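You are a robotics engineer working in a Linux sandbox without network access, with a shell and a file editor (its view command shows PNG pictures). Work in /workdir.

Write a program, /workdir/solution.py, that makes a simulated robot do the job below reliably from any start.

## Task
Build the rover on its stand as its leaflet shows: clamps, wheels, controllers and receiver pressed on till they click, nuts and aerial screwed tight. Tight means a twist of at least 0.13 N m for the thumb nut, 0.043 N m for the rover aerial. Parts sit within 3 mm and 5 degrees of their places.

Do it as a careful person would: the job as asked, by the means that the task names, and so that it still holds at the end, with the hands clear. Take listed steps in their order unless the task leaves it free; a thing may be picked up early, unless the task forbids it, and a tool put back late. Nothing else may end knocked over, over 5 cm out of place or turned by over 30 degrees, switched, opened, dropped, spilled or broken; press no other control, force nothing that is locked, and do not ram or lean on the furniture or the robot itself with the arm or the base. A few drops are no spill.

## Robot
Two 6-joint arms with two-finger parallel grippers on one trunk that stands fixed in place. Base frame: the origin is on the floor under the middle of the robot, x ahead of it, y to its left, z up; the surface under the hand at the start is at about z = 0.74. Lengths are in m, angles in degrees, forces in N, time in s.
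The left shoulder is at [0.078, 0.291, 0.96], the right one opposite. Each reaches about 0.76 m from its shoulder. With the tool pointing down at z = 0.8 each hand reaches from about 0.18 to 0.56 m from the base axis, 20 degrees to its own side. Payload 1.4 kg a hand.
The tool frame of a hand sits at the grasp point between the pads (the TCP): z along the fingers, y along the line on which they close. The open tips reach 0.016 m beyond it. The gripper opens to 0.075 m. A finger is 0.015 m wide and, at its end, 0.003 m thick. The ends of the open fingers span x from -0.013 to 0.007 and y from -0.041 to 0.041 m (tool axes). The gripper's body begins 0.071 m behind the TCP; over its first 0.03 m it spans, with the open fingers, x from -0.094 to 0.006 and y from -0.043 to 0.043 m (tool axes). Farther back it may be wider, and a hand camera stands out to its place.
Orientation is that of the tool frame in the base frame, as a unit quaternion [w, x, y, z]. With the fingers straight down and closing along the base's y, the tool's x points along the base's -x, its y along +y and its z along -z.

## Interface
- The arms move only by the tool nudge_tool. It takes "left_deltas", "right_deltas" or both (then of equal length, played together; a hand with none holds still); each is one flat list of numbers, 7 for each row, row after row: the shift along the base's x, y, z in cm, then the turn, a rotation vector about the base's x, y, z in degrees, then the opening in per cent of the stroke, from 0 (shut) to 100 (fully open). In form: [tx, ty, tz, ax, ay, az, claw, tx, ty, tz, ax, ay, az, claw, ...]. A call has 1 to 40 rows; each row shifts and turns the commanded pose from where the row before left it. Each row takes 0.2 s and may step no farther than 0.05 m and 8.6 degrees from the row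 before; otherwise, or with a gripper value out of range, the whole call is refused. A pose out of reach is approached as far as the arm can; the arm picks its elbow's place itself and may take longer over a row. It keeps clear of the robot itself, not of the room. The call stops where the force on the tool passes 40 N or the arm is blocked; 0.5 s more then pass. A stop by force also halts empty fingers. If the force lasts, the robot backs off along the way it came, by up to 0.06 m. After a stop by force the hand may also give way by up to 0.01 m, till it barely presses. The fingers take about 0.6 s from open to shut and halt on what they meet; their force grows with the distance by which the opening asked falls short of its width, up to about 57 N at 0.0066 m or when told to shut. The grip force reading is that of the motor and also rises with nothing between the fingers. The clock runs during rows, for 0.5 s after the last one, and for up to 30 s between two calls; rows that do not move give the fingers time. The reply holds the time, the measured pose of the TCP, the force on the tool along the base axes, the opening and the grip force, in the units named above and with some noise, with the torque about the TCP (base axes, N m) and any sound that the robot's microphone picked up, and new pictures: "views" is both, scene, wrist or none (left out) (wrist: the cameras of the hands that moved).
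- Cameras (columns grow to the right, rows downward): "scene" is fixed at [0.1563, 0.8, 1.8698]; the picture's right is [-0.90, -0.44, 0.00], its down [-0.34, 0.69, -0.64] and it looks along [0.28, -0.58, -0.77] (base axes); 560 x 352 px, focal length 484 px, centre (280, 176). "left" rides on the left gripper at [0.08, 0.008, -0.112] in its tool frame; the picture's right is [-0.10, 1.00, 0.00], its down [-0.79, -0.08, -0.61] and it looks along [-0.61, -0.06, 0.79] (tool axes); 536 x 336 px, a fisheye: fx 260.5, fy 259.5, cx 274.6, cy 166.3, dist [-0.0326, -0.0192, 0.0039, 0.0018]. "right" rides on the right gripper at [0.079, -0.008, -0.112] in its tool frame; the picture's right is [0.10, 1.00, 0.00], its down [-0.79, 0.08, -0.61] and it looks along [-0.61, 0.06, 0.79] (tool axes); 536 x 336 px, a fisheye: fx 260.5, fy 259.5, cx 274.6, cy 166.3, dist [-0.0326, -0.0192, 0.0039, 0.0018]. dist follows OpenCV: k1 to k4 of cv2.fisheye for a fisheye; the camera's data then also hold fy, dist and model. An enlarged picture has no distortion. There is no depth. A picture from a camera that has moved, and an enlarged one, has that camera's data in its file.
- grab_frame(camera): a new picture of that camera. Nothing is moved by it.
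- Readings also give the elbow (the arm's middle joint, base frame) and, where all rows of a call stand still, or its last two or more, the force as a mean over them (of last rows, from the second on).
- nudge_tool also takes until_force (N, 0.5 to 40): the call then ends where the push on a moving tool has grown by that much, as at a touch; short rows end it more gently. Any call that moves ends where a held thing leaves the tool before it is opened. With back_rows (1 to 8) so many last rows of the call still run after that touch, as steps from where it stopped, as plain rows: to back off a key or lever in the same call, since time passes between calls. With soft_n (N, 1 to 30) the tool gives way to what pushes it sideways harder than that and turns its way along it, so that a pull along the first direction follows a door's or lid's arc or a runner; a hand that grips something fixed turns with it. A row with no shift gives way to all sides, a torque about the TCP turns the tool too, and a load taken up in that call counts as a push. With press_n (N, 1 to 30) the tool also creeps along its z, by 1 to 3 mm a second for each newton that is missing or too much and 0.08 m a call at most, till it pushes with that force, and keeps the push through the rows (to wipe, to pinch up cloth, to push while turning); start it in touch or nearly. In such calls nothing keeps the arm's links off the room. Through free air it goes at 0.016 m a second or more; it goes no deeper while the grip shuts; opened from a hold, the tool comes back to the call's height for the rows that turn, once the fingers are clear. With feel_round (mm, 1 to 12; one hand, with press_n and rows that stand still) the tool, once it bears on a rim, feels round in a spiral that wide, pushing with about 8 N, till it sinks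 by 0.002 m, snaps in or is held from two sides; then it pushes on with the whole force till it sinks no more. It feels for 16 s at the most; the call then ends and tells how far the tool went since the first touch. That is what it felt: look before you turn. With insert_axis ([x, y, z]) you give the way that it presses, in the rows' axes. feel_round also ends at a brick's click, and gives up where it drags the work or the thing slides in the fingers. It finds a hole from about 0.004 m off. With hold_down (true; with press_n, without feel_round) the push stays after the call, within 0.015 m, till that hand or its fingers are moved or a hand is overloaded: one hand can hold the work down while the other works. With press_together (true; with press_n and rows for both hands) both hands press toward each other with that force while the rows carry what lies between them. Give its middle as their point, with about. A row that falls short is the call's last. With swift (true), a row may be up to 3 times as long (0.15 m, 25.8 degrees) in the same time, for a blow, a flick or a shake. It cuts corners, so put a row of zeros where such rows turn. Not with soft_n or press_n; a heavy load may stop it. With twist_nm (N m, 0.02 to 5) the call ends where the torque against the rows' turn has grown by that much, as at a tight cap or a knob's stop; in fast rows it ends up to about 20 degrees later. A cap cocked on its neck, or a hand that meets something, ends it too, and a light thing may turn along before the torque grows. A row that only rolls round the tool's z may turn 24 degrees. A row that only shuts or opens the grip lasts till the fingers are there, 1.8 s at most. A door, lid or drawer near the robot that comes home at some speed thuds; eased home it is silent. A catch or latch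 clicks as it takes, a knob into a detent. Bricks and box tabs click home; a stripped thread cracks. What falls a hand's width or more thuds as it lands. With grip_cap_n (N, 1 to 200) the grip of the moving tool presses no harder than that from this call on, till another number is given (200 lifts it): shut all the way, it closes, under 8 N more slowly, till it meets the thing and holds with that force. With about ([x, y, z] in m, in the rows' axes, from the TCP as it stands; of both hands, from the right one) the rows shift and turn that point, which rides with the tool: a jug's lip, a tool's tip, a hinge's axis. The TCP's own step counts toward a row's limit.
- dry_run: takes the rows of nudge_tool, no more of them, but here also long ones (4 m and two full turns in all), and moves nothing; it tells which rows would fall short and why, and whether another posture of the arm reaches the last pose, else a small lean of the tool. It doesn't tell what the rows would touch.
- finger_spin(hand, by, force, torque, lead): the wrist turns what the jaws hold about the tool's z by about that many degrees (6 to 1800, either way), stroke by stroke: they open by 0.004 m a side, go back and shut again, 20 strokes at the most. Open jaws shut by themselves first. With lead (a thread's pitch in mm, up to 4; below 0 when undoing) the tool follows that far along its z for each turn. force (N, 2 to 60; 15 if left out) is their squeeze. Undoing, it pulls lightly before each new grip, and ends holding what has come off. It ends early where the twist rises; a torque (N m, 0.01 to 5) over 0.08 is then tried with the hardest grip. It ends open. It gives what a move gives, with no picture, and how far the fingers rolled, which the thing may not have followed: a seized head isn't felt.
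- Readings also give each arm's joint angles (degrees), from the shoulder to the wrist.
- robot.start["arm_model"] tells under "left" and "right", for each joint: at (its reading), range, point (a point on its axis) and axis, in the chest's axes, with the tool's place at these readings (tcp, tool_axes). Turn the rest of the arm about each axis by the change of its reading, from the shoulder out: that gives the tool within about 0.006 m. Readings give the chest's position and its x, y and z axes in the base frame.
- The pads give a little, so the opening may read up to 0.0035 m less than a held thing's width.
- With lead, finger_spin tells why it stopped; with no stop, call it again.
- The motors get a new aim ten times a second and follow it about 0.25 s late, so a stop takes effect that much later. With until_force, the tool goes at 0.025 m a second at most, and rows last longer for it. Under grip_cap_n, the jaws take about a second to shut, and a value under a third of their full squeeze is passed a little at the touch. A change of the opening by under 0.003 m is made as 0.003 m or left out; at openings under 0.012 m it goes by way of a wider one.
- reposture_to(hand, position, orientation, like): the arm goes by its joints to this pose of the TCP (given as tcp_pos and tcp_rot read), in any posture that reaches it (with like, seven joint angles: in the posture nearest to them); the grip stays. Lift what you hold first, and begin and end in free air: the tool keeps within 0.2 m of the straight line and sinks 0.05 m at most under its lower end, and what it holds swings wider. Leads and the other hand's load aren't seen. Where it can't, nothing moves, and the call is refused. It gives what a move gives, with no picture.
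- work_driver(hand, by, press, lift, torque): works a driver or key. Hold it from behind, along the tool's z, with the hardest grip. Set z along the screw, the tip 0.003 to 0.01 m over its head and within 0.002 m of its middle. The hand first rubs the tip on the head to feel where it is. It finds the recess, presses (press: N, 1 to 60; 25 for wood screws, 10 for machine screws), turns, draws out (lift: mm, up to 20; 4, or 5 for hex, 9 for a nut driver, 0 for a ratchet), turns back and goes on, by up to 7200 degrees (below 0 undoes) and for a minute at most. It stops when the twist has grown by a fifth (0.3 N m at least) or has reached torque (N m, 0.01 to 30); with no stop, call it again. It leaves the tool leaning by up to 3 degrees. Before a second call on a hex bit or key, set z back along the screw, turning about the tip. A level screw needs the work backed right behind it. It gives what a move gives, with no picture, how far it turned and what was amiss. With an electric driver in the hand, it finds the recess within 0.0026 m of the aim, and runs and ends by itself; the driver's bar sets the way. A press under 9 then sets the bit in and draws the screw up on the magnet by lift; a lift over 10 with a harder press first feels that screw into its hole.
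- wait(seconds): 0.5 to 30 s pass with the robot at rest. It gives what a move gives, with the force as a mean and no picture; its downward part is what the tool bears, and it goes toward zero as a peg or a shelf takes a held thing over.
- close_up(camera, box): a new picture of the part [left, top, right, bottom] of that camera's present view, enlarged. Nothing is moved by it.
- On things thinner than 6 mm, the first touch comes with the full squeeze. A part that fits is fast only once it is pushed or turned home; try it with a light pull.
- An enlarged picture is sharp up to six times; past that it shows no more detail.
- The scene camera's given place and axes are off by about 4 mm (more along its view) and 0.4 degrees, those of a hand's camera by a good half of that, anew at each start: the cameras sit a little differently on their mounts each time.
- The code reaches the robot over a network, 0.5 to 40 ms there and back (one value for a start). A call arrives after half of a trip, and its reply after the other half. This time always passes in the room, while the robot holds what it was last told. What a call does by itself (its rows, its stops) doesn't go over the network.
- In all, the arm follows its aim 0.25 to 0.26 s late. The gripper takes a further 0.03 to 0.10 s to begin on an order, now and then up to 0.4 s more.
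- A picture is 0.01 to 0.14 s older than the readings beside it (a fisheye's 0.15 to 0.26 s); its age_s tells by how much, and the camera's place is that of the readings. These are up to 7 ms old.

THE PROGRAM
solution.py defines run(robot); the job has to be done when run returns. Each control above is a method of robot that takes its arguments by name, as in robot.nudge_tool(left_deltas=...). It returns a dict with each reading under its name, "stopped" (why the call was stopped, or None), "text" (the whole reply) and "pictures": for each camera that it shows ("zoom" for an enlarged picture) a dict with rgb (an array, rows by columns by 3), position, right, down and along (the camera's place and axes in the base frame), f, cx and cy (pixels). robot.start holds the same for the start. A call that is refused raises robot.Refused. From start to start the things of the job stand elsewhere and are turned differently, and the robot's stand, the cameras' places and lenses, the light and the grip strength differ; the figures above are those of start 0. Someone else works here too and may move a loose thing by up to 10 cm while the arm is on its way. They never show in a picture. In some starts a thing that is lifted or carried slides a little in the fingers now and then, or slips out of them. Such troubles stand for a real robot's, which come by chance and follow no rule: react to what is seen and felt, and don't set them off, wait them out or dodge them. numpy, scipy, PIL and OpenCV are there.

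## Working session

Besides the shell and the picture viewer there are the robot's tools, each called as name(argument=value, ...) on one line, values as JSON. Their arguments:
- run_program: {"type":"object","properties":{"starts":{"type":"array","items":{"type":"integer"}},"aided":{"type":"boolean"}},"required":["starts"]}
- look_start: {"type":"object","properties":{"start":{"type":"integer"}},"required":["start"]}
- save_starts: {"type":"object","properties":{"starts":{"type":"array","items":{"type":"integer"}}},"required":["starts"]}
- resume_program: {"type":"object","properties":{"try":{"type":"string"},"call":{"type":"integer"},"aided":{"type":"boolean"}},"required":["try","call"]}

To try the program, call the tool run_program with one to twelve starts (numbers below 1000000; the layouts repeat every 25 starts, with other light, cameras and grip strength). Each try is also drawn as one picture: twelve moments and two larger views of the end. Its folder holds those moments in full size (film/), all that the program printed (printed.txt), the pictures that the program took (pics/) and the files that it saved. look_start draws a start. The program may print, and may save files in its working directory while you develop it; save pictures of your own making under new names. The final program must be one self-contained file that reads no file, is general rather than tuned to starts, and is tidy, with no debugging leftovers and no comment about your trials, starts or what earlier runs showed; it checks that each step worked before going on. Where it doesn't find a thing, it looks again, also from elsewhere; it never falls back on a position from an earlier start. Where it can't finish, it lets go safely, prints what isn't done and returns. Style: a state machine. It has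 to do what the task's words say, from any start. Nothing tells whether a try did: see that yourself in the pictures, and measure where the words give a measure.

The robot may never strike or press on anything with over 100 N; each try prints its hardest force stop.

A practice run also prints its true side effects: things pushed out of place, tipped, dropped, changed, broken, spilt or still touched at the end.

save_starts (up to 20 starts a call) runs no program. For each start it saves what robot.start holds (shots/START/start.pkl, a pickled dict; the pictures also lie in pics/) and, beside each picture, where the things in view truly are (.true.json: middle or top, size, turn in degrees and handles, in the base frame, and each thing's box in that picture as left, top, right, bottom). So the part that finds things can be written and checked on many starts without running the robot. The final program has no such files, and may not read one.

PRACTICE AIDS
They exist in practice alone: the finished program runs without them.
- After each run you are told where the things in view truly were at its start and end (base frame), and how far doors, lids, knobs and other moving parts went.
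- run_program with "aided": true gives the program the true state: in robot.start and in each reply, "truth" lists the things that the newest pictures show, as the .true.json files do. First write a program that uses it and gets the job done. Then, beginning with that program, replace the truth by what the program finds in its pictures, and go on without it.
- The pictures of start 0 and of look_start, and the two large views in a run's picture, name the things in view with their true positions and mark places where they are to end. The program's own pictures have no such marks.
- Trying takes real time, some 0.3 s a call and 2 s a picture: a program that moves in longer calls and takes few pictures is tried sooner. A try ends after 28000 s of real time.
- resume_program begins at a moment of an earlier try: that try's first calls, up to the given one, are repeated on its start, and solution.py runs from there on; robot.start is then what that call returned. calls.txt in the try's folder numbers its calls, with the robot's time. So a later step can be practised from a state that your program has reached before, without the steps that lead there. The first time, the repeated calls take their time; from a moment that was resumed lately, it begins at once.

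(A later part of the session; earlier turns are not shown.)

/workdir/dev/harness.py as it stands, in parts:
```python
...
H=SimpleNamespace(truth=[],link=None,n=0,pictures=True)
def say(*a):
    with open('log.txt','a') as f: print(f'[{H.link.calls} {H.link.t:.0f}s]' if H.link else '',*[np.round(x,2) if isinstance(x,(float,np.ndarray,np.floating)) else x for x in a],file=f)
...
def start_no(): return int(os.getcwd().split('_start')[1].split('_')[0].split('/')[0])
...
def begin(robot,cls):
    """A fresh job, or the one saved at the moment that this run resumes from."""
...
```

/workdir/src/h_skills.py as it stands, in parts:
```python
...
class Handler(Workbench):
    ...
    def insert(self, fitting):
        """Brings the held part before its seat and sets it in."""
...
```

```bash
cd /workdir; cat src/h_skills.py
```

```text
from g_job import *  #dev


# ---------------------------------------------------------------- handling parts

SQUEEZE = {'aerial': 25, 'nut': 25}
FENCED = ('battery', 'controller', 'receiver')


def size_of(thing):
    return np.linalg.norm(SURFACES[thing.name], axis=1).max()


class Fitting:
    """The moves that bring a held part into its seat: goal is its pose there, way the side from which it comes."""

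    def __init__(self, arm, seat, goal, base):
        self.arm, self.seat, self.thing, self.goal = arm, seat, arm.load, goal
        self.in_base, self.way = inv(base) @ goal, base[:3, :3] @ seat.way
        self.misses, self.offset = 0, np.zeros(3)

    def part(self, height):
        return nudged(self.goal @ shift(z=np.interp(height / MM, *self.seat.sway)), height * self.way + self.offset)

    def tool(self, height):
        return self.part(height) @ inv(self.thing.local)

    def height(self):
        return (self.thing.pose - self.goal)[:3, 3] @ self.way

    def aside(self):
        return (self.thing.pose - self.part(self.height()))[:3, 3]

    def hover(self, height):
        self.arm.line(self.tool(height), 0.004, 0)
        self.arm.settle(self.tool(height), 0.7 + 1.5 * np.abs(self.way), self.thing.local)

    def push(self, force):
        self.arm.lean_on(self.arm.pose, -force * self.way, self.thing.pose[:3, 3], still=0)

    def advance(self):
        """Moves the part in until it is home or stuck."""
        while self.height() > MM:
            target = max(self.height() - 7 * MM, -2.5 * MM)
            self.arm.follow([self.tool(h) for h in np.linspace(self.height(), target, 5)[1:]], 0)
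            say('     advance', self.height() / MM, self.aside() / MM)  #dev
            if self.height() > target + 3.5 * MM:
                self.push(3)
                say('     pushed ', self.height() / MM, self.aside() / MM)  #dev
                if self.height() > target + 3.5 * MM:
                    return

    def peck(self, tries):
        """Sets the part in. Where it meets a rim, it is lifted and set down anew, ever farther round the aim."""
        for _ in range(tries):
            self.hover(min(self.height(), self.seat.rim) + 3.5 * MM)
            self.advance()
            if self.height() < self.seat.inside:
                return
            self.arm.allow_for(-self.aside())
            self.misses += 1
            across = np.linalg.svd(self.way[None])[2][1:]
            self.offset = np.clip(0.25 * (self.misses - 2), 0, 1.3) * MM * rz(137 * self.misses)[:2, 0] @ across

    def tip_in(self, corner):
        """Dips one corner of a flat-bottomed part into its fence, pushes it into the fence's corner and lays it flat."""
        arm, rim, size = self.arm, self.seat.rim, self.thing.solids[0].corners[:, :2].max(0)
        point, slopes, outward = np.r_[size * corner, 0], np.degrees(2 * MM / size) * corner, np.r_[corner, 0]

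        def tool(share, inset, height):
            tilted = pose(rx(-share * slopes[1]) @ ry(share * slopes[0]), point - inset * outward + UP * height)
            return self.goal @ tilted @ pose(None, -point) @ inv(self.thing.local)

        arm.line(nudged(arm.pose, UP * max(rim + 2 * MM - self.height(), 0)), still=0)
        arm.line(tool(1, 1.8 * MM, rim + 2 * MM), 0.005, 0)
        arm.settle(tool(1, 1.8 * MM, rim + 2 * MM), (1, 1, 1.3), self.thing.local @ pose(None, point))
        arm.line(tool(1, 1.8 * MM, rim - 3.5 * MM), 0.002, 0)
        say('     dipped', move(inv(self.goal) @ self.thing.pose, point) / MM - point / MM)  #dev
        sideways, at = self.goal[:3, :3] @ outward * 1.3, move(self.goal, point)
        arm.lean_on(tool(1, 0, rim - 3 * MM), sideways, at, steps=3, still=0)
        say('     cornered', move(inv(self.goal) @ self.thing.pose, point) / MM - point / MM)  #dev
        arm.send([arm.pushing(tool(k, 0, rim - 3 * MM), sideways - 2.5 * (1 - k) * UP, at) for k in np.linspace(0.85, 0, 6)])
        say('     flat', six_numbers(inv(self.goal) @ self.thing.pose))  #dev
        arm.send([arm.pushing(self.tool(0), 0.5 * sideways - 3.5 * UP, self.goal[:3, 3], twist)
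                  for twist in (0.2, 0.2, -0.2, -0.2, 0)])
        say('     twisted', six_numbers(inv(self.goal) @ self.thing.pose))  #dev

    def corners(self):
        """The part's corners, those farthest from the hand first."""
        toward = (self.goal[:3, :3].T @ self.arm.pose[:3, 2])[:2]
        return sorted(np.array([(1, 1), (1, -1), (-1, 1), (-1, -1)]), key=lambda corner: -corner @ toward)

    def start_thread(self):
        """Gives a threaded part its first clockwise turn, so that it stays on its stud."""
        axis, start = pose(None, self.thing.pose[:3, 3]), self.arm.pose
        self.arm.follow([nudged(axis @ pose(rz(-a)) @ inv(axis) @ start, -2.5 * MM * UP) for a in range(5, FIRST_TURN + 1, 5)])


class Handler(Workbench):
    """Takes parts, lays them down, fits and fastens them."""

    def sight(self, thing, view, guess, covariance, tries=30):
        """A thing's pose as a view shows it near a guess, and the share of its edges that was found."""
        others, guess = self.bodies(view, thing), inv(view.pose) @ guess
        fit = locate(view, thing.solids, guess, covariance, others, tries)
        trace(thing.name, view, fit, thing.solids, others, guess)  #dev
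        return view.pose @ fit.pose, fit.found

    def resting(self, thing):
        """How a loose thing should lie, going by where it was last seen, and how far it may differ from that."""
        M, rest, far = thing.pose, thing.rest, thing.spread
        racks = [t for t in self.things if t.name == 'rack' and t is not thing]
        under = [move(inv(t.pose) @ M, SURFACES[thing.name])[:, :2] / MM - (53, 0) for t in racks]
        if rest is None or any((np.abs(p) < (86, 48)).all(1).any() for p in under):
            return M, doubt([2, 2, far / 2 + 1, far, far, 2.5], level(M))
        M = pose(rz(heading((M @ inv(rest))[:, 0])), (*M[:2, 3], TABLE + rest[2, 3])) @ pose(rest[:3, :3])
        return M, doubt([0.4, 0.4, far / 2 + 1, far, far, 0.7], level(M))

    def refresh(self, thing, view):
        """Takes a loose thing's pose from a view; tells whether it was found there."""
        guess, covariance = self.resting(thing)
        M, found = self.sight(thing, view, guess, covariance + view.arm.calibration.doubt(view, guess))
        if found < 0.45:
            return False
        for t in self.things:
            if t.home is thing and t.spread > 4:
                t.put(M @ inv(thing.pose) @ t.pose)
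        thing.put(M)
        thing.spread = 2.0
        return True

    def inspect(self, arm, thing, tool=None):
        """Looks at a part and its neighbours, from the side that the hand will come from; tells whether it is there."""
        M = None if tool is None else nudged(tool, -0.09 * tool[:3, 2])
        if M is not None:
            M[2, 3] += max(0, TABLE + HEADROOM - move(M, hand_shape(STROKE)[2])[:, 2].min())
        if M is None or arm.room(M) < 2:
            M = self.viewpoint(arm, thing.pose[:3, 3], 25)
        if M is None:
            return False
        arm.claw = 100.0
        self.travel(arm, M, 2)
        view = arm.look(thing.pose[:3, 3], 0.11)
        for t in self.things:
            if t.parent is None and t not in (self.chassis, thing) and t.spread > 4 \
                    and view.inside(view.pixel(move(inv(view.pose), t.pose[:3, 3])), 30):
                self.refresh(t, view)
        return self.refresh(thing, view)

    def take(self, arm, hold):
        """Picks a part up; tells whether it was still there."""
        thing, way = hold.thing, way_out(hold.tool)
        tool_in_part, likeness = inv(thing.pose) @ hold.tool, inv(thing.pose) @ hold.part
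        arm.claw = 100 * hold.opening / STROKE
        above = nudged(hold.tool, HOVER * way)
        if np.abs(gap(arm.pose, above)[:3]).max() > 25 or np.abs(gap(arm.pose, above)[3:5]).max() > 90:
            self.travel(arm, above, 0)
        else:
            arm.line(nudged(above, UP * 0.01), 0.025, 0)
        arm.line(nudged(hold.tool, 0.7 * HOVER * way), still=2)
        if not self.refresh(thing, arm.look(thing.pose[:3, 3], size_of(thing) + 0.02)):
            return False
        self.pinch(arm, hold, thing.pose @ tool_in_part, thing.pose @ likeness, way)
        arm.line(nudged(arm.pose, UP * 0.015), 0.005, 0)
        arm.line(nudged(arm.pose, UP * 0.03), still=2)
        self.feel_load(arm.look(thing.pose[:3, 3], size_of(thing) + 0.01))
        return True

    def pinch(self, arm, hold, tool, part, way):
        """Comes along a way to the pose tool and shuts on the part, which the fingers then set straight."""
        thing = hold.thing
        arm.follow([nudged(tool, k * HOVER * way) for k in (0.55, 0.55, 0.4, 0.25, 0.1, 0)], 0)
        arm.settle(tool, (1.2, 1.2, 1.3), tries=4)
        arm.open_to(0, 4, grip_cap_n=SQUEEZE.get(thing.name, 200))
        say('   grip', arm.width / MM, 'for', hold.width / MM, gap(tool, arm.pose))  #dev
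        if not -3 * MM < arm.width - hold.width < 4 * MM:
            thing.spread = 5.0
            raise Trouble(f'the fingers missed the {thing.name}')
        miss = six_numbers(inv(tool) @ arm.pose) * (0, 1, 0, 1, 0, 1)
        thing.put(arm.pose @ inv(tool @ small_pose(miss)) @ part, arm)
        arm.load = thing

    def feel_load(self, view):
        """Takes from a hand's view how its part sits in the fingers."""
        arm, thing = view.arm, view.arm.load
        at = inv(thing.local) @ pose(None, PAD)
        best = self.sight(thing, view, thing.pose, doubt([0.7, 3, 0.7, 1, 0.5, 1], at), 15)
        if best[1] < 0.55:
            best = max(best, self.sight(thing, view, thing.pose, doubt([2, 10, 2, 4, 1, 4], at), 50), key=lambda b: b[1])
        if best[1] > 0.35:
            thing.put(best[0], arm)

    def let_go(self, arm, opening, parent=None):
        thing, arm.load = arm.load, None
        thing.put(thing.pose, parent)
        arm.line(arm.pose, still=0)
        arm.open_to(opening, 2)
        arm.follow([nudged(arm.pose, d * MM * way_out(arm.pose)) for d in (3, 7, 12, 20, 32, 45)], 2)

    def lay_down(self, arm, hold):
        thing = arm.load
        self.travel(arm, nudged(hold.part @ inv(thing.local), UP * 0.04), 2)
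        self.feel_load(arm.look(thing.pose[:3, 3], size_of(thing) + 0.01))
        tool = hold.part @ inv(thing.local)
        arm.line(nudged(tool, UP * 0.014), still=0)
        arm.line(nudged(tool, -UP * 3 * MM), 0.005)
        self.let_go(arm, hold.opening)
        thing.spread = 4.0

    def drag(self, thing):
        """Drags a part that no grip can reach to a nearer or freer place."""
        plan = best_drag(self.arms, thing, self.points(thing))
        if plan is None:
            raise Trouble(f'the {thing.name} is out of reach')
        arm, start, end = plan
        arm.claw = 0.0
        self.travel(arm, nudged(start, UP * 0.025), 2)
        before = thing.pose
        if self.refresh(thing, arm.look(thing.pose[:3, 3], size_of(thing) + 0.03)):
            start = nudged(start, (thing.pose - before)[:3, 3])
            arm.line(nudged(start, -UP * MM), 0.008)
            arm.send([arm.pushing(M, -3 * UP, move(M, PAD)) for M in [start] * 2 + steps_between(start, end, 0.006, 5)], 1)
            say('   dragged', gap(start, arm.pose), gap(start, end))  #dev
            thing.put(nudged(thing.pose, (arm.pose - start)[:3, 3] * (1, 1, 0)))
            arm.line(nudged(arm.pose, UP * 0.03), 0.006)

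    # ------------------------------------------------------------ fitting and fastening

    def sight_base(self, seat, view):
        """The pose of the thing that a seat is on, as a view shows it."""
        base, chassis = self.base_of(seat), self.sight_chassis(view)
        if chassis is None:
            return base.pose
        if base is self.chassis:
            return chassis
        M, found = self.sight(base, view, chassis @ base.local, doubt([0.15, 0.15, 0.3, 0.4, 0.4, 0.3]), 3)
        return M if found > 0.5 else chassis @ base.local

    def aim(self, fitting, radius):
        """Looks at the held part and its seat together."""
        arm = fitting.arm
        view = arm.look(fitting.goal[:3, 3] + fitting.seat.rim * fitting.way, radius)
        self.feel_load(view)
        fitting.goal = self.sight_base(fitting.seat, view) @ fitting.in_base
        tool = fitting.goal @ inv(fitting.thing.local)
        say('   aim', fitting.height() / MM, fitting.aside() / MM, 'room', arm.room(tool), clearance(tool, arm.width + MM, self.points()) / MM)  #dev
        if fitting.height() > fitting.seat.inside and (arm.room(tool) < -2 or clearance(tool, arm.width + MM, self.points()) < -2 * MM):
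            raise Trouble(f'the {fitting.thing.name} sits badly in the fingers')

    def insert(self, fitting):
        """Brings the held part before its seat and sets it in."""
        arm, seat, radius = fitting.arm, fitting.seat, 0.025 + size_of(fitting.thing)
        self.travel(arm, nudged(fitting.tool(seat.rim + 0.012), 0.02 * UP), 2)
        self.aim(fitting, 0.11)
        arm.line(fitting.tool(seat.rim + 0.006), 0.008, 2)
        self.aim(fitting, radius)
        for attempt in range(6):
            if seat.name in FENCED and attempt % 3 < 2:
                fitting.tip_in(fitting.corners()[attempt % 3])
            else:
                fitting.peck(3)
            fitting.push(1)
            arm.send([], 1)
            self.aim(fitting, radius)
            if arm.clicked or fitting.height() < seat.inside:
                return
        raise Trouble(f'the {seat.name} does not go into its seat')

    def misfit(self, seat, arm):
        """Looks at a part in its seat. Returns how proud it stands (mm), how far aside (mm) and how far it leans."""
        thing, base = seat.thing, self.base_of(seat)
        view = arm.look(thing.pose[:3, 3], 0.03 + size_of(thing))
        seen = self.sight_base(seat, view) @ inv(base.pose)
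        guesses = [(seen @ thing.pose, [3, 3, 2, 1.5, 1.5, 2.5], 20), (seen @ thing.pose, [8, 8, 8, 5, 5, 5], 60)]
        for guess, sigmas, tries in guesses:
            M, found = self.sight(thing, view, guess, doubt(sigmas, level(guess)), tries)
            if found > 0.5:
                thing.put(inv(seen) @ M, self.chassis)
                M = inv(base.pose) @ thing.pose
                off = (M - seat.home)[:3, 3] / MM
                say('   MISFIT', seat.name, off, np.degrees(np.arccos(min(M[:3, 2] @ seat.home[:3, 2], 1))))  #dev
                return off @ seat.way, np.linalg.norm(np.cross(off, seat.way)), np.degrees(np.arccos(min(M[:3, 2] @ seat.home[:3, 2], 1)))
        return None

    def poke(self, seat, force):
        """Presses a part home with the shut fingers; returns the arm that did it."""
        thing, base = seat.thing, self.base_of(seat).pose
        way, home = base[:3, :3] @ seat.way, base @ seat.home
        point = home[:3, 3] + way * (move(pose(home[:3, :3]), SURFACES[thing.name]) @ way).max()
        proud = max((thing.pose - home)[:3, 3] @ way, 0)
        arm, tool = poke(self.arms, point, -way, self.points(thing)) or (None, None)
        if arm is None:
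            raise Trouble(f'there is no room to press on the {thing.name}')
        arm.claw, arm.clicked = 0.0, False
        self.travel(arm, nudged(tool, way * (proud + 0.015) + UP * 0.02), 2)
        seen = self.sight_base(seat, arm.look(point, 0.1)) @ inv(base)
        tool, point = seen @ tool, move(seen, point)
        arm.line(nudged(tool, way * (proud + 0.004)), 0.006, 0)
        arm.settle(nudged(tool, way * (proud + 0.004)), (1.5, 1.5, 1.5))
        arm.line(tool, 0.003, 0)
        arm.press(tool, -way, point, force)
        arm.line(nudged(tool, way * 0.015), 0.004, 0)
        arm.claw = 70.0
        arm.line(nudged(tool, way * 0.02 + UP * 0.025), still=2)
        thing.put(home, self.chassis)
        return arm

    def stroke(self, arm, path, width, grip, **options):
        """Grips a threaded part, turns it along a path of tool poses and goes back with open fingers.
        Returns the share of the path that the part was held through, and why the turn was stopped, if it was."""
        arm.settle(path[0], (1.5, 1.5, 1.8), tries=2)
        arm.open_to(0, 1, grip_cap_n=grip)
        held, at = abs(arm.width - width) < 3 * MM, gap(path[0], arm.pose)
        stopped = arm.send(arm.led([nudged(M, -UP * (2 + grip / 15) * MM) for M in path[1:]]), **options) if held else None
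        k = int(np.argmin([abs(gap(arm.pose, M)[2]) for M in path]))
        say('   stroke grip', grip, 'w', arm.width / MM, arm.reply[arm.hand + '_finger_force'], 'at', at[3:], 'end', k, len(path), gap(path[k], arm.pose), 'T', arm.torque, stopped)  #dev
        arm.open_to(width + 0.008, 1)
        arm.follow(path[k::-1], 0)
        return k / (len(path) - 1), stopped

    def screw(self, seat):
        """Runs a threaded part down with a light grip, and tightens it with one that slips before the thread strips."""
        thread, base, width = THREADS[seat.name], self.base_of(seat).pose, GRIPS[seat.name][0].width
        arm, tools = best_arc(self.arms, Station(seat.name, base @ seat.home, self.points(seat.thing), UP))
        if len(tools) < 3:
            raise Trouble(f'there is no room to turn the {seat.name}')
        height = np.clip((seat.thing.pose - base @ seat.home)[2, 3], 0, thread.length * MM)
        arm.claw = 100 * (width + 0.008) / STROKE
        self.travel(arm, nudged(tools[0], UP * height + 0.035 * way_out(tools[0])), 2)
        tools = self.sight_base(seat, arm.look(seat.thing.pose[:3, 3], 0.1)) @ inv(base) @ tools
        path = [tools[0]] + [M for A, B in zip(tools, tools[1:]) for M in steps_between(A, B, 1, 8)]
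        arm.line(nudged(path[0], UP * height), 0.008, 0)
        say('   ARC', arm.hand, len(tools), np.degrees(np.arccos(-tools[0][2, 2])), height / MM)  #dev
        sweep, left, resisted = 15 * (len(tools) - 1), height / MM / thread.pitch * 360, 0
        while left > -900 and resisted < 2:
            here = [nudged(M, UP * max(left, 0) / 360 * thread.pitch * MM) for M in path]
            if left > 400:
                share, stopped = self.stroke(arm, here, width, 10)
            else:
                share, stopped = self.stroke(arm, here, width, thread.grip, twist_nm=1.15 * thread.tight)
                resisted = resisted + 1 if stopped and 'left the tool' not in stopped else 0
            left -= max(share * sweep, 15)
            say('     left', left); self.spy(seat, arm)  #dev
        arm.follow([nudged(arm.pose, d * MM * way_out(arm.pose)) for d in (5, 12, 20, 32, 45)], 2)
        seat.thing.put(base @ seat.home, self.chassis)
        return arm, resisted == 2

    def spy(self, seat, arm):  #dev
        pass  #dev
```

```bash
cd /workdir; cat src/i_machine.py; cat dev/harness.py; cat dev/plan.py
```

```text
from h_skills import *  #dev


# ---------------------------------------------------------------- the state machine

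MOST_STATES_A_STEP = 60


class Builder(Handler):
    """Each state is a method that does one stage of the work and returns the name of the next state."""

    def __init__(self, robot):
        super().__init__(robot)
        self.seats, self.state, self.visits = leaflet(), 'survey', 0
        self.seat = self.carry = self.fitting = self.watcher = self.chosen = self.last_seen = None
        self.fastenings = 0

    def run(self):
        while self.state != 'end':
            self.visits += 1
            if self.visits == MOST_STATES_A_STEP:
                self.state = 'finish'
            say('STATE', self.state, self.seat and self.seats.index(self.seat), self.seat and self.seat.name); checkpoint(self, self.state)  #dev
            try:
                self.state = getattr(self, 'do_' + self.state)()
            except (Trouble, self.robot.Refused) as trouble:
                say('TROUBLE', trouble)  #dev
                print(f'Setback: {trouble}')
                self.state = 'recover' if self.visits < MOST_STATES_A_STEP else 'end'
        undone = [seat.name for seat in self.seats if not seat.done]
        print('Not done: ' + ', '.join(undone) if undone else 'The rover is built.')

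    def forget(self, thing):
        self.things.remove(thing)
        self.last_seen, self.chosen = thing.pose[:3, 3], None
        if thing.home in self.things and not any(t.home is thing.home for t in self.loose(thing.name)):
            self.things.remove(thing.home)
        return 'search'

    def do_survey(self):
        self.look_from_above()
        if not self.frame:
            self.look_from_above()
        return 'calibrate' if self.frame else 'finish'

    def do_calibrate(self):
        for arm in self.arms:
            if len(arm.calibration.sights) < 4 and self.calibrate(arm) < 4 and self.calibrate(arm) < 2:
                return 'finish'
        self.sweep(KINDS)
        return 'choose'

    def do_choose(self):
        self.seat = next((seat for seat in self.seats if not seat.done), None)
        self.visits, self.fastenings, self.chosen = 0, 0, None
        return 'plan' if self.seat else 'finish'

    def do_search(self):
        name = self.seat.name
        if self.last_seen is not None:
            self.look_round(self.last_seen)
        if name in self.missing():
            self.look_from_above()
        self.sweep([name])
        self.last_seen = None
        return 'plan' if self.loose(name) else 'finish'

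    def do_plan(self):
        parts = self.loose(self.seat.name)
        if not parts:
            return 'search'
        self.carry = self.chosen and self.route([self.chosen], self.seat) or self.route(parts, self.seat)
        if not self.carry:
            self.chosen = min(parts, key=lambda t: np.linalg.norm(t.pose[:3, 3] - shoulder(self.nearest_arm(t.pose[:3, 3]).hand)))
            return 'drag'
        thing, inspected = self.carry.take.thing, self.carry.take.thing is self.chosen
        say('   ROUTE', self.carry.arm.hand, self.carry.take.width / MM, 'staged' if self.carry.staged else '', self.carry.cost, thing.pose[:3, 3] / MM)  #dev
        self.chosen = thing
        return 'take' if inspected and thing.spread < 3 else 'inspect'

    def do_inspect(self):
        return 'plan' if self.inspect(self.carry.arm, self.chosen, self.carry.take.tool) else self.forget(self.chosen)

    def do_drag(self):
        if self.chosen.spread > 3:
            return 'plan' if self.inspect(self.nearest_arm(self.chosen.pose[:3, 3]), self.chosen) else self.forget(self.chosen)
        self.drag(self.chosen)
        return self.forget(self.chosen)

    def do_take(self):
        if not self.take(self.carry.arm, self.carry.take):
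            return self.forget(self.chosen)
        return 'stage' if self.carry.staged else 'fit'

    def do_stage(self):
        self.lay_down(self.carry.arm, self.carry.leave)
        self.chosen.home, self.chosen.rest = None, KINDS[self.chosen.name].rests[0]
        return 'plan'

    def do_fit(self):
        arm, seat = self.carry.arm, self.seat
        self.fitting = fitting = Fitting(arm, seat, self.carry.leave.part, self.base_of(seat).pose)
        arm.clicked = False
        self.insert(fitting)
        if seat.finish == 'click' and not arm.clicked:
            arm.press(arm.pose, -fitting.way, fitting.thing.pose[:3, 3])
        if seat.finish == 'screw':
            fitting.start_thread()
        seat.thing, seat.fast, self.watcher, self.fitting = arm.load, arm.clicked or seat.finish == 'rest', arm, None
        self.let_go(arm, self.carry.leave.opening, self.chassis)
        return 'check'

    def do_check(self):
        seat, thing = self.seat, self.seat.thing
        misfit = self.misfit(seat, self.watcher)
        for arm, side in itertools.product(self.arms, (0, 30, -30)):
            M = None if misfit else self.viewpoint(arm, thing.pose[:3, 3], 30, side)
            if M is not None:
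                self.travel(arm, M, 2)
                misfit = self.misfit(seat, arm)
        if not misfit:
            seat.thing = None
            return self.forget(thing)
        proud, aside, lean = misfit
        if seat.fast and abs(proud) < 2.4 and aside < 2.6 and lean < 4.5:
            seat.done = True
            self.frame += [thing] if thing.name == 'deck' else []
            return 'choose'
        if proud < 14 and aside < 6 and self.fastenings < 3:
            return 'fasten'
        if seat.fast and seat.finish != 'rest':
            return 'finish'
        thing.put(thing.pose)
        thing.home, thing.rest, seat.thing, self.chosen, self.fastenings = None, None, None, thing, 0
        return 'plan'

    def do_fasten(self):
        seat = self.seat
        self.fastenings += 1
        if seat.finish == 'screw':
            self.watcher, seat.fast = self.screw(seat)
        else:
            self.watcher = self.poke(seat, 4 if seat.finish == 'rest' else 32)
            seat.fast |= self.watcher.clicked
        return 'check'

    def do_recover(self):
        """Frees the hands: a part that is still held goes back to where it was taken, or to its staging place."""
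        if not self.seat:
            return 'survey'
        arm, fitting, self.fitting = self.carry and self.carry.arm, self.fitting, None
        if arm and arm.load:
            thing = arm.load
            arm.send([], 3)
            if arm.width < 0.55 * self.carry.take.width:
                thing.put(thing.pose)
                arm.load, thing.home = None, None
                self.back_off()
                return self.forget(thing)
            if fitting and fitting.height() < self.seat.rim + 0.004:
                arm.line(nudged(arm.pose, fitting.way * (self.seat.rim + 0.006 - fitting.height())), 0.005)
            if self.carry.staged:
                return 'stage'
            self.lay_down(arm, self.carry.take)
        else:
            self.back_off()
        return 'check' if self.seat.thing else 'plan'

    def back_off(self):
        for arm in self.arms:
            if arm.pose[2, 3] < TABLE + 0.12 and not arm.load:
                arm.open_to(min(arm.width + 0.008, STROKE))
                arm.line(nudged(arm.pose, HOVER * way_out(arm.pose)), 0.008, 2)

    def do_finish(self):
        for arm in self.arms:
            if arm.load:
                self.lay_down(arm, self.carry.leave if self.carry.staged else self.carry.take)
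        self.back_off()
        for arm in self.arms:
            self.park(arm)
        return 'end'


def run(robot):
    Builder(robot).run()
"""Development only: traces, checkpoints."""
import sys,os,pickle,time,builtins,json
sys.path.insert(0,'/workdir/src'); sys.path.insert(0,'/workdir/dev')
from dv import *
class Link:
    def __init__(s,robot,calls=0): s.robot=robot; s.calls=calls; s.start=robot.start; s.Refused=robot.Refused; s.t=robot.start['t']; s.log=[]
    def __getattr__(s,name):
        if name.startswith('__'): raise AttributeError(name)
        def call(**k):
            r=getattr(s.robot,name)(**k); s.calls+=1; s.t=r.get('t',s.t)
            if r.get('sound') or r.get('stopped'): say('   !',name,'sound:',r.get('sound'),'stopped:',r.get('stopped'))
            if r.get('truth'): H.truth=r['truth']
            return r
        return call
    def __reduce__(s): return (int,(s.calls,))
H=SimpleNamespace(truth=[],link=None,n=0,pictures=True)
def say(*a):
    with open('log.txt','a') as f: print(f'[{H.link.calls} {H.link.t:.0f}s]' if H.link else '',*[np.round(x,2) if isinstance(x,(float,np.ndarray,np.floating)) else x for x in a],file=f)
def trace(tag,view,fit,solids,others,guess):
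    H.n+=1; name=f'{H.link.calls:04d}_{tag}' if H.link else f'x{H.n}_{tag}'
    d=gap_(view.pose@guess,view.pose@fit.pose)
    say('  see',tag,'found',fit.found,'surprise',round(fit.surprise,1),'moved',d)
    if H.pictures:
        os.makedirs('tr',exist_ok=True)
        Image.fromarray(draw(view,[(solids,fit.pose)],others,scale=1,text=f'{name} {fit.found:.2f}')).save(f'tr/{name}.jpg',quality=88)
        pickle.dump(dict(rgb=view.rgb,f=view.f,centre=view.centre,pose=view.pose,fit=fit.pose,guess=guess,tool=getattr(view,'tool',None),width=getattr(view,'width',None)),open(f'tr/{name}.pkl','wb'))
def gap_(A,B): return np.r_[turn_vector(B[:3,:3]@A[:3,:3].T),(B[:3,3]-A[:3,3])/MM]
def keep(name,x): pickle.dump(x,open(name+'.pkl','wb'))
def checkpoint(job,label):
    os.makedirs('ck',exist_ok=True); pickle.dump(job,open(f'ck/{H.link.calls:04d}_{label}.pkl','wb'))
builtins.say,builtins.trace,builtins.keep,builtins.checkpoint=say,trace,keep,checkpoint
def start_no(): return int(os.getcwd().split('_start')[1].split('_')[0].split('/')[0])
def truth(*names):
    for t in H.truth:
        if any(n in str(t.get('name')) for n in names): say('   TRUTH',{k:v for k,v in t.items() if k not in('size','box','handles','boxes')})
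def begin(robot,cls):
    """A fresh job, or the one saved at the moment that this run resumes from."""
    if robot.start['t']>0:
        best=None
        for f in sorted(glob.glob('/workdir/runs/*/ck/*.pkl'),key=os.path.getmtime):
            if f.split('/')[3].split('_start')[1].split('_')[0]==os.getcwd().split('_start')[1].split('_')[0] and f.split('/')[3][:3]+'/'+f.split('/')[-1][:4] in open('/workdir/dev/resume.txt').read().split(): best=f
        job=pickle.load(open(best,'rb')); H.link=Link(robot,job.robot); job.robot=H.link
        for a in job.arms: a.robot=H.link
        say('resumed',best)
        return job
    H.link=Link(robot); return cls(H.link)
from harness import *
from i_machine import *
import g_job
builtins.say=lambda *a:None
class Fake:
    def __init__(s,n): s.start=pickle.load(open(f'/workdir/shots/{n}/start.pkl','rb'))
def world(n):
    f=f'/tmp/world{n}.pkl'
    if os.path.exists(f): return pickle.load(open(f,'rb'))
    w=Builder(Fake(n)); w.park=lambda a:None
    rgb,ff,c,P=pickle.load(open(sorted(glob.glob(f'/workdir/runs/*_start{n}/overview.pkl'))[-1],'rb'))
    g_job.overview=lambda r:View(rgb,ff,c,P); builtins.keep=lambda *a:None
    t0=time.time(); w.look_from_above(); print('survey',time.time()-t0,w.missing()); del w.park; w.robot=None
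    for a in w.arms: a.robot=None
    pickle.dump(w,open(f,'wb')); return w
def desc(T): return f"lean{np.degrees(np.arccos(-T[2,2])):3.0f} az{heading(T[:,2]):4.0f}"
if __name__=='__main__':
  for n in sys.argv[1:]:
    w=world(int(n)); print('start',n,w.chassis.pose[:2,3]*1000)
    for p in leaflet()[:int(os.environ.get('UPTO',99))]:
        t0=time.time(); line=''; ts=w.loose(p.name)
        if not ts: print(p.name,'missing'); continue
        for k in range(4):
            c=w.route(ts,p)
            if c is None:
                t=ts[0]; d=best_drag(w.arms,t,w.points(t)); line+=f' DRAG{t.pose[:2,3]*1000}'
                if d is None: line+=' NONE'; break
                t.put(nudged(t.pose,(d[2]-d[1])[:3,3])); line+=f' {d[0].hand[0]} {desc(d[1])} {(d[2]-d[1])[:2,3]*1000}'; continue
            t=c.take.thing; ts=[t]
            line+=f" | {c.arm.hand[0]} w{c.take.width*1000:.0f} {desc(c.take.tool)} > {desc(c.leave.tool)} {'stage' if c.staged else 'fit'} {c.cost:.1f}"
            t.put(c.leave.part); t.home=None; t.rest=KINDS[t.name].rests[0]
            if not c.staged: break
        t.put(w.base_of(p).pose@p.home,w.chassis)
        if p.name=='deck': w.frame.append(t)
        if p.finish in('poke','click'):
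            way=w.chassis.pose[:3,:3]@p.way; pt=t.pose[:3,3]+way*(move(pose(t.pose[:3,:3]),SURFACES[t.name])@way).max()
            k=poke(w.arms,pt,-way,w.points(t)); line+=' poke '+(f'{k[0].hand[0]} {desc(k[1])} {110/np.linalg.norm(gap(k[1],k[0].pushing(k[1],-20*way,pt))[3:])*20:.0f}N' if k else 'NONE')
            if c and p.finish=='click': line+=f" hand {110/np.linalg.norm(gap(c.leave.tool,c.arm.pushing(c.leave.tool,-20*way,t.pose[:3,3]))[3:])*20:.0f}N"
        if p.finish=='screw':
            a,T=best_arc(w.arms,Station(p.name,t.pose,w.points(t),UP)); line+=f' arc {a and a.hand[0]} {15*len(T)-15} {len(T) and desc(T[0])}'
        print(f'{p.name:10s}{time.time()-t0:4.1f}s',line,flush=True)
```

```bash
cd /workdir; cp solution.py dev/s_016.py; python - <<'E'
import re
s=open('dev/harness.py').read()
s=s.replace("""            if r.get('sound') or r.get('stopped'): say('   !',name,'sound:',r.get('sound'),'stopped:',r.get('stopped'))
""","""            if r.get('stopped'): say('   !',name,'stopped:',r.get('stopped'))
            for line in str(r.get('text','')).split('\\n'):
                bare=re.sub(r'[-\\d.]+','#',line)[:200]
                if bare not in H.lines or re.search('sound|click|thud|crack|hear',line.lower()): H.lines.add(bare); say('   TEXT',line[:300])
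            for k in r:
                if k not in H.lines: H.lines.add(k); say('   KEY',k,str(r[k])[:100])
""").replace("import sys,os,","import re,sys,os,").replace("truth=[],link","truth=[],lines=set(),link")
open('dev/harness.py','w').write(s)
E
cat > solution.py <<'E'
import sys
sys.path.insert(0,'/workdir/dev')
from harness import *
from i_machine import *
ONLY={3:[0,1,4,6,7],5:[2,3,5,8,9],4:[11,12,14],2:[11,16,17],9:[5,11,17,15],10:[4,10,11,13]}
def run(robot):
    job=begin(robot,Builder)
    if robot.start['t']==0:
        for i,s in enumerate(job.seats): s.done=i not in ONLY[start_no()]
    job.run()
E
cat /tmp/p1.txt | tail -45; cat dev/resume.txt
```

```text
nut        0.1s  | r w20 lean 35 az  -4 > lean 35 az  75 fit 0.2 arc l 150 lean 15 az  45
controller 1.1s  | r w27 lean 45 az  55 > lean 45 az  -0 fit 0.6 poke l lean 30 az -30 17N hand 14N
controller 3.2s  | l w27 lean 50 az-100 > lean 50 az  -0 fit 1.4 poke l lean 20 az -30 22N hand 14N
receiver   0.2s  | l w34 lean 10 az -12 > lean 10 az  -0 fit 1.3 poke l lean 20 az -30 24N hand 29N
aerial     0.4s  | l w12 lean 45 az  65 > lean 45 az  -0 fit 0.3 arc l 90 lean 50 az  15
survey 14.959432363510132 []
start 4 [553.98  19.26]
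motor      0.9s  | l w5 lean 31 az -75 > lean 31 az -73 fit 0.8
motor      1.2s  | r w5 lean 35 az  33 > lean 36 az  59 fit 1.2
motor      0.3s  | l w5 lean 20 az -72 > lean 20 az -90 fit 0.1
motor      0.3s  | r w5 lean 20 az  83 > lean 20 az  90 fit 0.2
clamp      3.6s  | r w8 lean 30 az  87 > lean 79 az  31 fit 1.4 poke l lean 40 az -45 13N
clamp      1.0s  | l w8 lean 40 az  27 > lean 40 az-100 stage 1.0 | r w8 lean 15 az  80 > lean 81 az  15 fit 0.2 poke l lean 20 az -30 22N
wheel      0.5s  | l w20 lean 35 az   3 > lean 35 az   0 fit 1.1 poke l lean 60 az -60 18N hand 13N
wheel      0.4s  | r w20 lean 35 az  -0 > lean 35 az   0 fit 1.1 poke r lean 60 az  75 19N hand 13N
wheel      0.4s  | l w20 lean 15 az   4 > lean 15 az   0 fit 0.8 poke l lean 50 az -90 23N hand 16N
wheel      0.3s  | r w20 lean 15 az   0 > lean 15 az   0 fit 0.9 poke r lean 60 az  90 25N hand 15N
battery    0.1s  | l w35 lean 35 az -31 > lean 35 az   0 fit 0.2
deck       0.1s  | r w52 lean 35 az  -7 > lean 35 az   0 fit 0.7
nut        0.2s  | r w20 lean 45 az -61 > lean 45 az  60 fit 0.3 arc l 105 lean 55 az  30
nut        0.1s  | l w20 lean 19 az -82 > lean 20 az -15 fit 0.2 arc l 150 lean 45 az  45
controller 0.4s  | r w27 lean 45 az  29 > lean 45 az   0 fit 0.5 poke l lean 30 az -30 16N hand 13N
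controller 0.2s  | r w27 lean 30 az  14 > lean 30 az   0 fit 1.1 poke l lean 30 az -30 17N hand 17N
receiver   0.2s  | l w34 lean 15 az  44 > lean 15 az   0 fit 0.9 poke l lean 20 az -30 23N hand 25N
aerial     0.3s  | l w12 lean 50 az  80 > lean 50 az   0 fit 0.4 arc l 75 lean 50 az  15
survey 14.937840938568115 []
start 5 [ 559.13 -164.73]
motor      1.3s  | r w5 lean 22 az  23 > lean 22 az  27 fit 1.1
motor      0.5s  | r w5 lean 14 az -15 > lean 14 az -45 fit 0.5
motor      0.1s  | r w5 lean 14 az-108 > lean 14 az  45 fit 0.2
motor      0.2s  | r w5 lean 30 az  74 > lean 30 az -90 fit 1.0
clamp      8.2s  | r w8 lean 30 az  16 > lean 30 az  40 stage 1.4 | l w8 lean 35 az  40 > lean 80 az -36 fit 0.8 poke r lean 30 az  15 16N
clamp      0.6s  | l w8 lean 50 az -68 > lean 50 az-100 stage 2.5 | l w8 lean  0 az  -1 > lean 80 az  -0 fit 0.4 poke r lean 10 az  45 32N
wheel      0.4s  | r w20 lean 36 az  -2 > lean 35 az  -0 fit 1.1 poke l lean 70 az -60 19N hand 14N
wheel      0.6s  | r w20 lean 25 az  -8 > lean 25 az  -0 fit 1.0 poke r lean 50 az  60 18N hand 15N
wheel      0.2s  | l w20 lean 36 az  -2 > lean 35 az  -0 fit 1.2 poke l lean 70 az -90 33N hand 12N
wheel      0.3s  | r w20 lean 15 az  -7 > lean 15 az  -0 fit 0.8 poke r lean 60 az  75 26N hand 19N
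battery    0.1s  | r w35 lean 20 az 109 > lean 20 az  -0 fit 0.1
deck       0.0s  | r w52 lean 16 az  60 > lean 15 az  -0 fit 1.0
nut        0.2s  | r w20 lean 30 az  62 > lean 30 az  30 fit 0.2 arc r 120 lean 35 az  75
nut        0.2s  | r w20 lean 40 az  -2 > lean 40 az  -0 fit 0.3 arc r 225 lean  5 az 135
controller 0.3s  | r w27 lean 20 az -90 > lean 20 az  -0 fit 0.2 poke r lean 20 az  15 22N hand 22N
controller 0.9s  | r w20 lean 40 az  79 > lean 40 az  90 fit 1.2 poke r lean 20 az  15 23N hand 23N
receiver   1.2s  | l w34 lean 36 az  -8 > lean 35 az -70 stage 1.1 | r w34 lean 15 az 110 > lean 15 az  -0 fit 0.8 poke r lean 10 az  15 33N hand 29N
aerial     0.4s  | r w12 lean 55 az  51 > lean 55 az  45 fit 0.5 arc r 105 lean 50 az  60
011/0045 011/0048
```

run_program(starts=[3,5,4,2,9,10], aided=true)

```text
start 3: the program ran to its end; ended at 871 s after 270 calls; force stops 0; side effects: none; picture: runs/017_start3/film.png
truly, at the start (base frame, m): gear motor middle [0.349, 0.1, 0.75], turned 85.0 degrees; gear motor middle [0.387, -0.129, 0.75], turned 82.0 degrees; gear motor middle [0.531, 0.198, 0.75], turned 92.0 degrees; gear motor middle [0.47, -0.152, 0.75], turned 60.0 degrees; rover battery middle [0.444, -0.048, 0.749], turned -179.0 degrees; rover deck middle [0.492, -0.45, 0.747], turned -154.0 degrees; rover wheel middle [0.617, 0.195, 0.772], turned 136.0 degrees; rover wheel middle [0.483, -0.232, 0.772], turned 104.0 degrees; rover wheel middle [0.597, 0.243, 0.772], turned 136.0 degrees; rover wheel middle [0.48, -0.284, 0.772], turned 104.0 degrees; motor clamp middle [0.442, 0.224, 0.748], turned -145.0 degrees; thumb nut middle [0.412, 0.044, 0.746], turned 41.0 degrees; motor clamp middle [0.579, -0.237, 0.753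], turned 98.0 degrees; thumb nut middle [0.671, -0.315, 0.746], turned 86.0 degrees; motor controller middle [0.644, -0.144, 0.748], turned 145.0 degrees; motor controller middle [0.48, 0.115, 0.748], turned -38.0 degrees
truly, at the end (base frame, m): gear motor middle [0.349, 0.1, 0.75], turned 85.0 degrees; gear motor middle [0.387, -0.129, 0.75], turned 82.0 degrees; gear motor middle [0.613, 0.059, 0.783], turned 7.0 degrees; gear motor middle [0.612, -0.01, 0.783], turned 173.0 degrees; rover battery middle [0.444, -0.048, 0.749], turned -179.0 degrees; rover deck middle [0.492, -0.45, 0.747], turned -154.0 degrees; rover wheel middle [0.617, 0.195, 0.772], turned 136.0 degrees; rover wheel middle [0.483, -0.232, 0.772], turned 103.0 degrees; rover wheel middle [0.597, 0.243, 0.772], turned 136.0 degrees; rover wheel middle [0.481, -0.284, 0.772], turned 103.0 degrees; motor clamp middle [0.563, 0.296, 0.748], turned -144.0 degrees; thumb nut middle [0.412, 0.044, 0.746], turned 41.0 degrees; motor clamp middle [0.613, 0.025, 0.793], turned 90.0 degrees; thumb nut middle [0.671, -0.315, 0.746], turned 86.0 degrees; motor controller middle [0.644, -0.144, 0.748], turned 145.0 degrees; motor controller middle [0.48, 0.115, 0.748], turned -38.0 degrees
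Not done: clamp, wheel, wheel

start 5: the program ran to its end; ended at 1197 s after 984 calls; force stops 0; side effects: none; picture: runs/017_start5/film.png
truly, at the start (base frame, m): gear motor middle [0.455, -0.025, 0.75], turned 87.0 degrees; gear motor middle [0.35, -0.228, 0.75], turned 117.0 degrees; gear motor middle [0.523, 0.0, 0.75], turned 75.0 degrees; gear motor middle [0.568, -0.366, 0.75], turned 120.0 degrees; rover battery middle [0.393, -0.072, 0.749], turned -159.0 degrees; rover deck middle [0.432, -0.662, 0.747], turned -30.0 degrees; rover wheel middle [0.478, 0.083, 0.772], turned 111.0 degrees; rover wheel middle [0.542, -0.442, 0.772], turned 97.0 degrees; rover wheel middle [0.48, 0.135, 0.772], turned 111.0 degrees; rover wheel middle [0.534, -0.494, 0.772], turned 97.0 degrees; motor clamp middle [0.67, 0.104, 0.748], turned -85.0 degrees; thumb nut middle [0.579, -0.052, 0.746], turned 51.0 degrees; motor clamp middle [0.659, -0.315, 0.748], turned -163.0 degrees; thumb nut middle [0.455, -0.334, 0.746], turned 85.0 degrees; motor controller middle [0.448, -0.499, 0.748], turned -179.0 degrees; motor controller middle [0.589, -0.268, 0.748], turned -103.0 degrees
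truly, at the end (base frame, m): gear motor middle [0.488, -0.14, 0.783], turned 173.0 degrees; gear motor middle [0.487, -0.209, 0.783], turned 7.0 degrees; gear motor middle [0.523, 0.0, 0.75], turned 75.0 degrees; gear motor middle [0.568, -0.366, 0.75], turned 120.0 degrees; rover battery middle [0.393, -0.072, 0.749], turned -159.0 degrees; rover deck middle [0.432, -0.662, 0.747], turned -30.0 degrees; rover wheel middle [0.478, 0.083, 0.772], turned 111.0 degrees; rover wheel middle [0.542, -0.442, 0.772], turned 97.0 degrees; rover wheel middle [0.48, 0.135, 0.772], turned 111.0 degrees; rover wheel middle [0.534, -0.494, 0.772], turned 97.0 degrees; motor clamp middle [0.334, -0.153, 0.748], turned -68.0 degrees; thumb nut middle [0.579, -0.052, 0.746], turned 51.0 degrees; motor clamp middle [0.488, -0.175, 0.792], turned 90.0 degrees; thumb nut middle [0.455, -0.334, 0.746], turned 85.0 degrees; motor controller middle [0.448, -0.499, 0.748], turned -179.0 degrees; motor controller middle [0.589, -0.268, 0.748], turned -103.0 degrees
Setback: the clamp does not go into its seat
Setback: the clamp does not go into its seat
Setback: the clamp does not go into its seat
Setback: the clamp does not go into its seat
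Setback: the clamp does not go into its seat
Not done: clamp, wheel, wheel

start 4: the program ran to its end; ended at 1188 s after 391 calls; force stops 0; side effects: none; picture: runs/017_start4/film.png
truly, at the start (base frame, m): gear motor middle [0.424, 0.116, 0.75], turned 88.0 degrees; gear motor middle [0.574, -0.158, 0.75], turned 83.0 degrees; gear motor middle [0.517, 0.161, 0.75], turned 107.0 degrees; gear motor middle [0.507, -0.172, 0.75], turned 63.0 degrees; rover battery middle [0.622, 0.163, 0.749], turned 60.0 degrees; rover deck middle [0.585, -0.388, 0.747], turned -97.0 degrees; rover wheel middle [0.507, 0.292, 0.772], turned 116.0 degrees; rover wheel middle [0.495, -0.257, 0.772], turned 105.0 degrees; rover wheel middle [0.504, 0.344, 0.772], turned 116.0 degrees; rover wheel middle [0.494, -0.309, 0.772], turned 105.0 degrees; motor clamp middle [0.72, 0.424, 0.748], turned -152.0 degrees; thumb nut middle [0.359, 0.347, 0.746], turned -83.0 degrees; motor clamp middle [0.319, -0.202, 0.748], turned 87.0 degrees; thumb nut middle [0.561, -0.507, 0.746], turned -117.0 degrees; motor controller middle [0.371, -0.354, 0.748], turned 104.0 degrees; motor controller middle [0.659, -0.18, 0.748], turned 118.0 degrees
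truly, at the end (base frame, m): gear motor middle [0.424, 0.116, 0.75], turned 88.0 degrees; gear motor middle [0.574, -0.158, 0.75], turned 83.0 degrees; gear motor middle [0.517, 0.161, 0.75], turned 107.0 degrees; gear motor middle [0.507, -0.172, 0.75], turned 63.0 degrees; rover battery middle [0.622, 0.163, 0.749], turned 60.0 degrees; rover deck middle [0.549, 0.025, 0.813], turned -90.0 degrees; rover wheel middle [0.507, 0.292, 0.772], turned 116.0 degrees; rover wheel middle [0.495, -0.257, 0.772], turned 105.0 degrees; rover wheel middle [0.504, 0.344, 0.772], turned 116.0 degrees; rover wheel middle [0.494, -0.309, 0.772], turned 105.0 degrees; motor clamp middle [0.72, 0.424, 0.748], turned -152.0 degrees; thumb nut middle [0.359, 0.347, 0.746], turned -83.0 degrees; motor clamp middle [0.319, -0.202, 0.748], turned 87.0 degrees; thumb nut middle [0.593, 0.026, 0.815], turned -20.0 degrees; motor controller middle [0.416, -0.25, 0.748], turned 102.0 degrees; motor controller middle [0.565, 0.025, 0.818], turned 90.0 degrees
Not done: controller

start 2: the program ran to its end; ended at 465 s after 240 calls; force stops 1, the hardest at 40 N; side effects: none; picture: runs/017_start2/film.png
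truly, at the start (base frame, m): gear motor middle [0.478, 0.09, 0.75], turned 60.0 degrees; gear motor middle [0.463, -0.251, 0.75], turned 81.0 degrees; gear motor middle [0.532, 0.097, 0.75], turned 98.0 degrees; gear motor middle [0.627, -0.216, 0.75], turned 100.0 degrees; rover battery middle [0.474, -0.019, 0.749], turned 60.0 degrees; rover deck middle [0.738, -0.524, 0.747], turned -142.0 degrees; rover wheel middle [0.514, 0.189, 0.772], turned 112.0 degrees; rover wheel middle [0.528, -0.326, 0.772], turned 106.0 degrees; rover wheel middle [0.516, 0.241, 0.772], turned 112.0 degrees; rover wheel middle [0.529, -0.378, 0.772], turned 106.0 degrees; motor clamp middle [0.331, 0.207, 0.748], turned -106.0 degrees; thumb nut middle [0.459, 0.425, 0.746], turned 83.0 degrees; motor clamp middle [0.543, -0.228, 0.748], turned 136.0 degrees; thumb nut middle [0.422, -0.401, 0.746], turned -178.0 degrees; motor controller middle [0.672, 0.099, 0.748], turned 136.0 degrees; motor controller middle [0.709, -0.278, 0.748], turned -32.0 degrees
truly, at the end (base frame, m): gear motor middle [0.478, 0.09, 0.75], turned 60.0 degrees; gear motor middle [0.463, -0.251, 0.75], turned 81.0 degrees; gear motor middle [0.532, 0.097, 0.75], turned 98.0 degrees; gear motor middle [0.627, -0.216, 0.75], turned 100.0 degrees; rover battery middle [0.474, -0.019, 0.749], turned 60.0 degrees; rover deck middle [0.601, -0.075, 0.813], turned -90.0 degrees; rover wheel middle [0.514, 0.189, 0.772], turned 112.0 degrees; rover wheel middle [0.518, -0.322, 0.773], turned -175.0 degrees; rover wheel middle [0.516, 0.241, 0.772], turned 112.0 degrees; rover wheel middle [0.52, -0.374, 0.773], turned -176.0 degrees; motor clamp middle [0.331, 0.207, 0.748], turned -106.0 degrees; thumb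 nut middle [0.459, 0.425, 0.746], turned 83.0 degrees; motor clamp middle [0.543, -0.228, 0.748], turned 136.0 degrees; thumb nut middle [0.422, -0.401, 0.746], turned -178.0 degrees; motor controller middle [0.672, 0.099, 0.748], turned 136.0 degrees; motor controller middle [0.709, -0.278, 0.748], turned -32.0 degrees
Setback: the fingers missed the receiver
Setback: the right arm stopped in row 17 (right hand): the force on the tool passed its limit at 40 N (the readings are from after the stop); the commanded pose is now the measured one
Not done: receiver, aerial

start 9: the program ran to its end; ended at 640 s after 206 calls; force stops 0; side effects: none; picture: runs/017_start9/film.png
truly, at the start (base frame, m): gear motor middle [0.512, 0.066, 0.75], turned 104.0 degrees; gear motor middle [0.641, -0.304, 0.75], turned 53.0 degrees; gear motor middle [0.611, 0.0, 0.75], turned 63.0 degrees; gear motor middle [0.548, -0.253, 0.75], turned 113.0 degrees; rover battery middle [0.742, -0.037, 0.749], turned -6.0 degrees; rover deck middle [0.49, -0.519, 0.747], turned -88.0 degrees; rover wheel middle [0.519, 0.139, 0.772], turned 111.0 degrees; rover wheel middle [0.531, -0.374, 0.772], turned 104.0 degrees; rover wheel middle [0.521, 0.191, 0.772], turned 111.0 degrees; rover wheel middle [0.529, -0.426, 0.772], turned 104.0 degrees; motor clamp middle [0.432, 0.205, 0.748], turned -91.0 degrees; thumb nut middle [0.493, 0.271, 0.746], turned -95.0 degrees; motor clamp middle [0.441, -0.309, 0.748], turned 61.0 degrees; thumb nut middle [0.572, -0.604, 0.746], turned -49.0 degrees; motor controller middle [0.734, 0.074, 0.748], turned -112.0 degrees; motor controller middle [0.463, -0.114, 0.748], turned 112.0 degrees
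truly, at the end (base frame, m): gear motor middle [0.512, 0.066, 0.75], turned 104.0 degrees; gear motor middle [0.641, -0.304, 0.75], turned 53.0 degrees; gear motor middle [0.611, 0.0, 0.75], turned 63.0 degrees; gear motor middle [0.548, -0.253, 0.75], turned 113.0 degrees; rover battery middle [0.742, -0.037, 0.749], turned -6.0 degrees; rover deck middle [0.49, -0.519, 0.747], turned -88.0 degrees; rover wheel middle [0.519, 0.139, 0.772], turned 111.0 degrees; rover wheel middle [0.531, -0.374, 0.772], turned 104.0 degrees; rover wheel middle [0.521, 0.191, 0.772], turned 111.0 degrees; rover wheel middle [0.529, -0.426, 0.772], turned 104.0 degrees; motor clamp middle [0.538, -0.125, 0.792], turned 87.0 degrees; thumb nut middle [0.493, 0.271, 0.746], turned -95.0 degrees; motor clamp middle [0.48, -0.271, 0.748], turned 61.0 degrees; thumb nut middle [0.572, -0.604, 0.746], turned -49.0 degrees; motor controller middle [0.734, 0.074, 0.748], turned -112.0 degrees; motor controller middle [0.463, -0.114, 0.748], turned 112.0 degrees
Not done: clamp, deck, controller, aerial

start 10: the program ran to its end; ended at 395 s after 202 calls; force stops 0; side effects: none; picture: runs/017_start10/film.png
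truly, at the start (base frame, m): gear motor middle [0.348, -0.01, 0.75], turned 67.0 degrees; gear motor middle [0.603, -0.195, 0.75], turned 88.0 degrees; gear motor middle [0.607, 0.101, 0.75], turned 127.0 degrees; gear motor middle [0.513, -0.234, 0.75], turned 62.0 degrees; rover battery middle [0.763, 0.188, 0.749], turned -165.0 degrees; rover deck middle [0.553, -0.531, 0.747], turned -79.0 degrees; rover wheel middle [0.509, 0.178, 0.772], turned 122.0 degrees; rover wheel middle [0.422, -0.379, 0.772], turned 100.0 degrees; rover wheel middle [0.501, 0.23, 0.772], turned 122.0 degrees; rover wheel middle [0.417, -0.43, 0.772], turned 100.0 degrees; motor clamp middle [0.314, 0.199, 0.748], turned -114.0 degrees; thumb nut middle [0.457, 0.331, 0.746], turned 162.0 degrees; motor clamp middle [0.679, -0.154, 0.748], turned -105.0 degrees; thumb nut middle [0.582, -0.295, 0.746], turned 167.0 degrees; motor controller middle [0.387, -0.135, 0.748], turned -58.0 degrees; motor controller middle [0.449, -0.176, 0.748], turned 114.0 degrees
truly, at the end (base frame, m): gear motor middle [0.348, -0.01, 0.75], turned 67.0 degrees; gear motor middle [0.603, -0.195, 0.75], turned 88.0 degrees; gear motor middle [0.607, 0.101, 0.75], turned 127.0 degrees; gear motor middle [0.513, -0.234, 0.75], turned 62.0 degrees; rover battery middle [0.763, 0.188, 0.749], turned -165.0 degrees; rover deck middle [0.553, -0.531, 0.747], turned -79.0 degrees; rover wheel middle [0.509, 0.178, 0.772], turned 122.0 degrees; rover wheel middle [0.422, -0.379, 0.772], turned 100.0 degrees; rover wheel middle [0.501, 0.23, 0.772], turned 122.0 degrees; rover wheel middle [0.417, -0.43, 0.772], turned 100.0 degrees; motor clamp middle [0.69, -0.101, 0.75], turned 132.0 degrees; thumb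 nut middle [0.457, 0.331, 0.746], turned 162.0 degrees; motor clamp middle [0.613, -0.075, 0.793], turned 88.0 degrees; thumb nut middle [0.582, -0.295, 0.746], turned 167.0 degrees; motor controller middle [0.387, -0.135, 0.748], turned -58.0 degrees; motor controller middle [0.449, -0.176, 0.748], turned 114.0 degrees
Setback: the clamp is out of reach
Setback: the clamp is out of reach
Setback: the clamp is out of reach
Setback: the clamp is out of reach
Setback: the clamp is out of reach
Setback: the clamp is out of reach
Setback: the clamp is out of reach
Setback: the clamp is out of reach
Not done: clamp, battery, deck, nut
```

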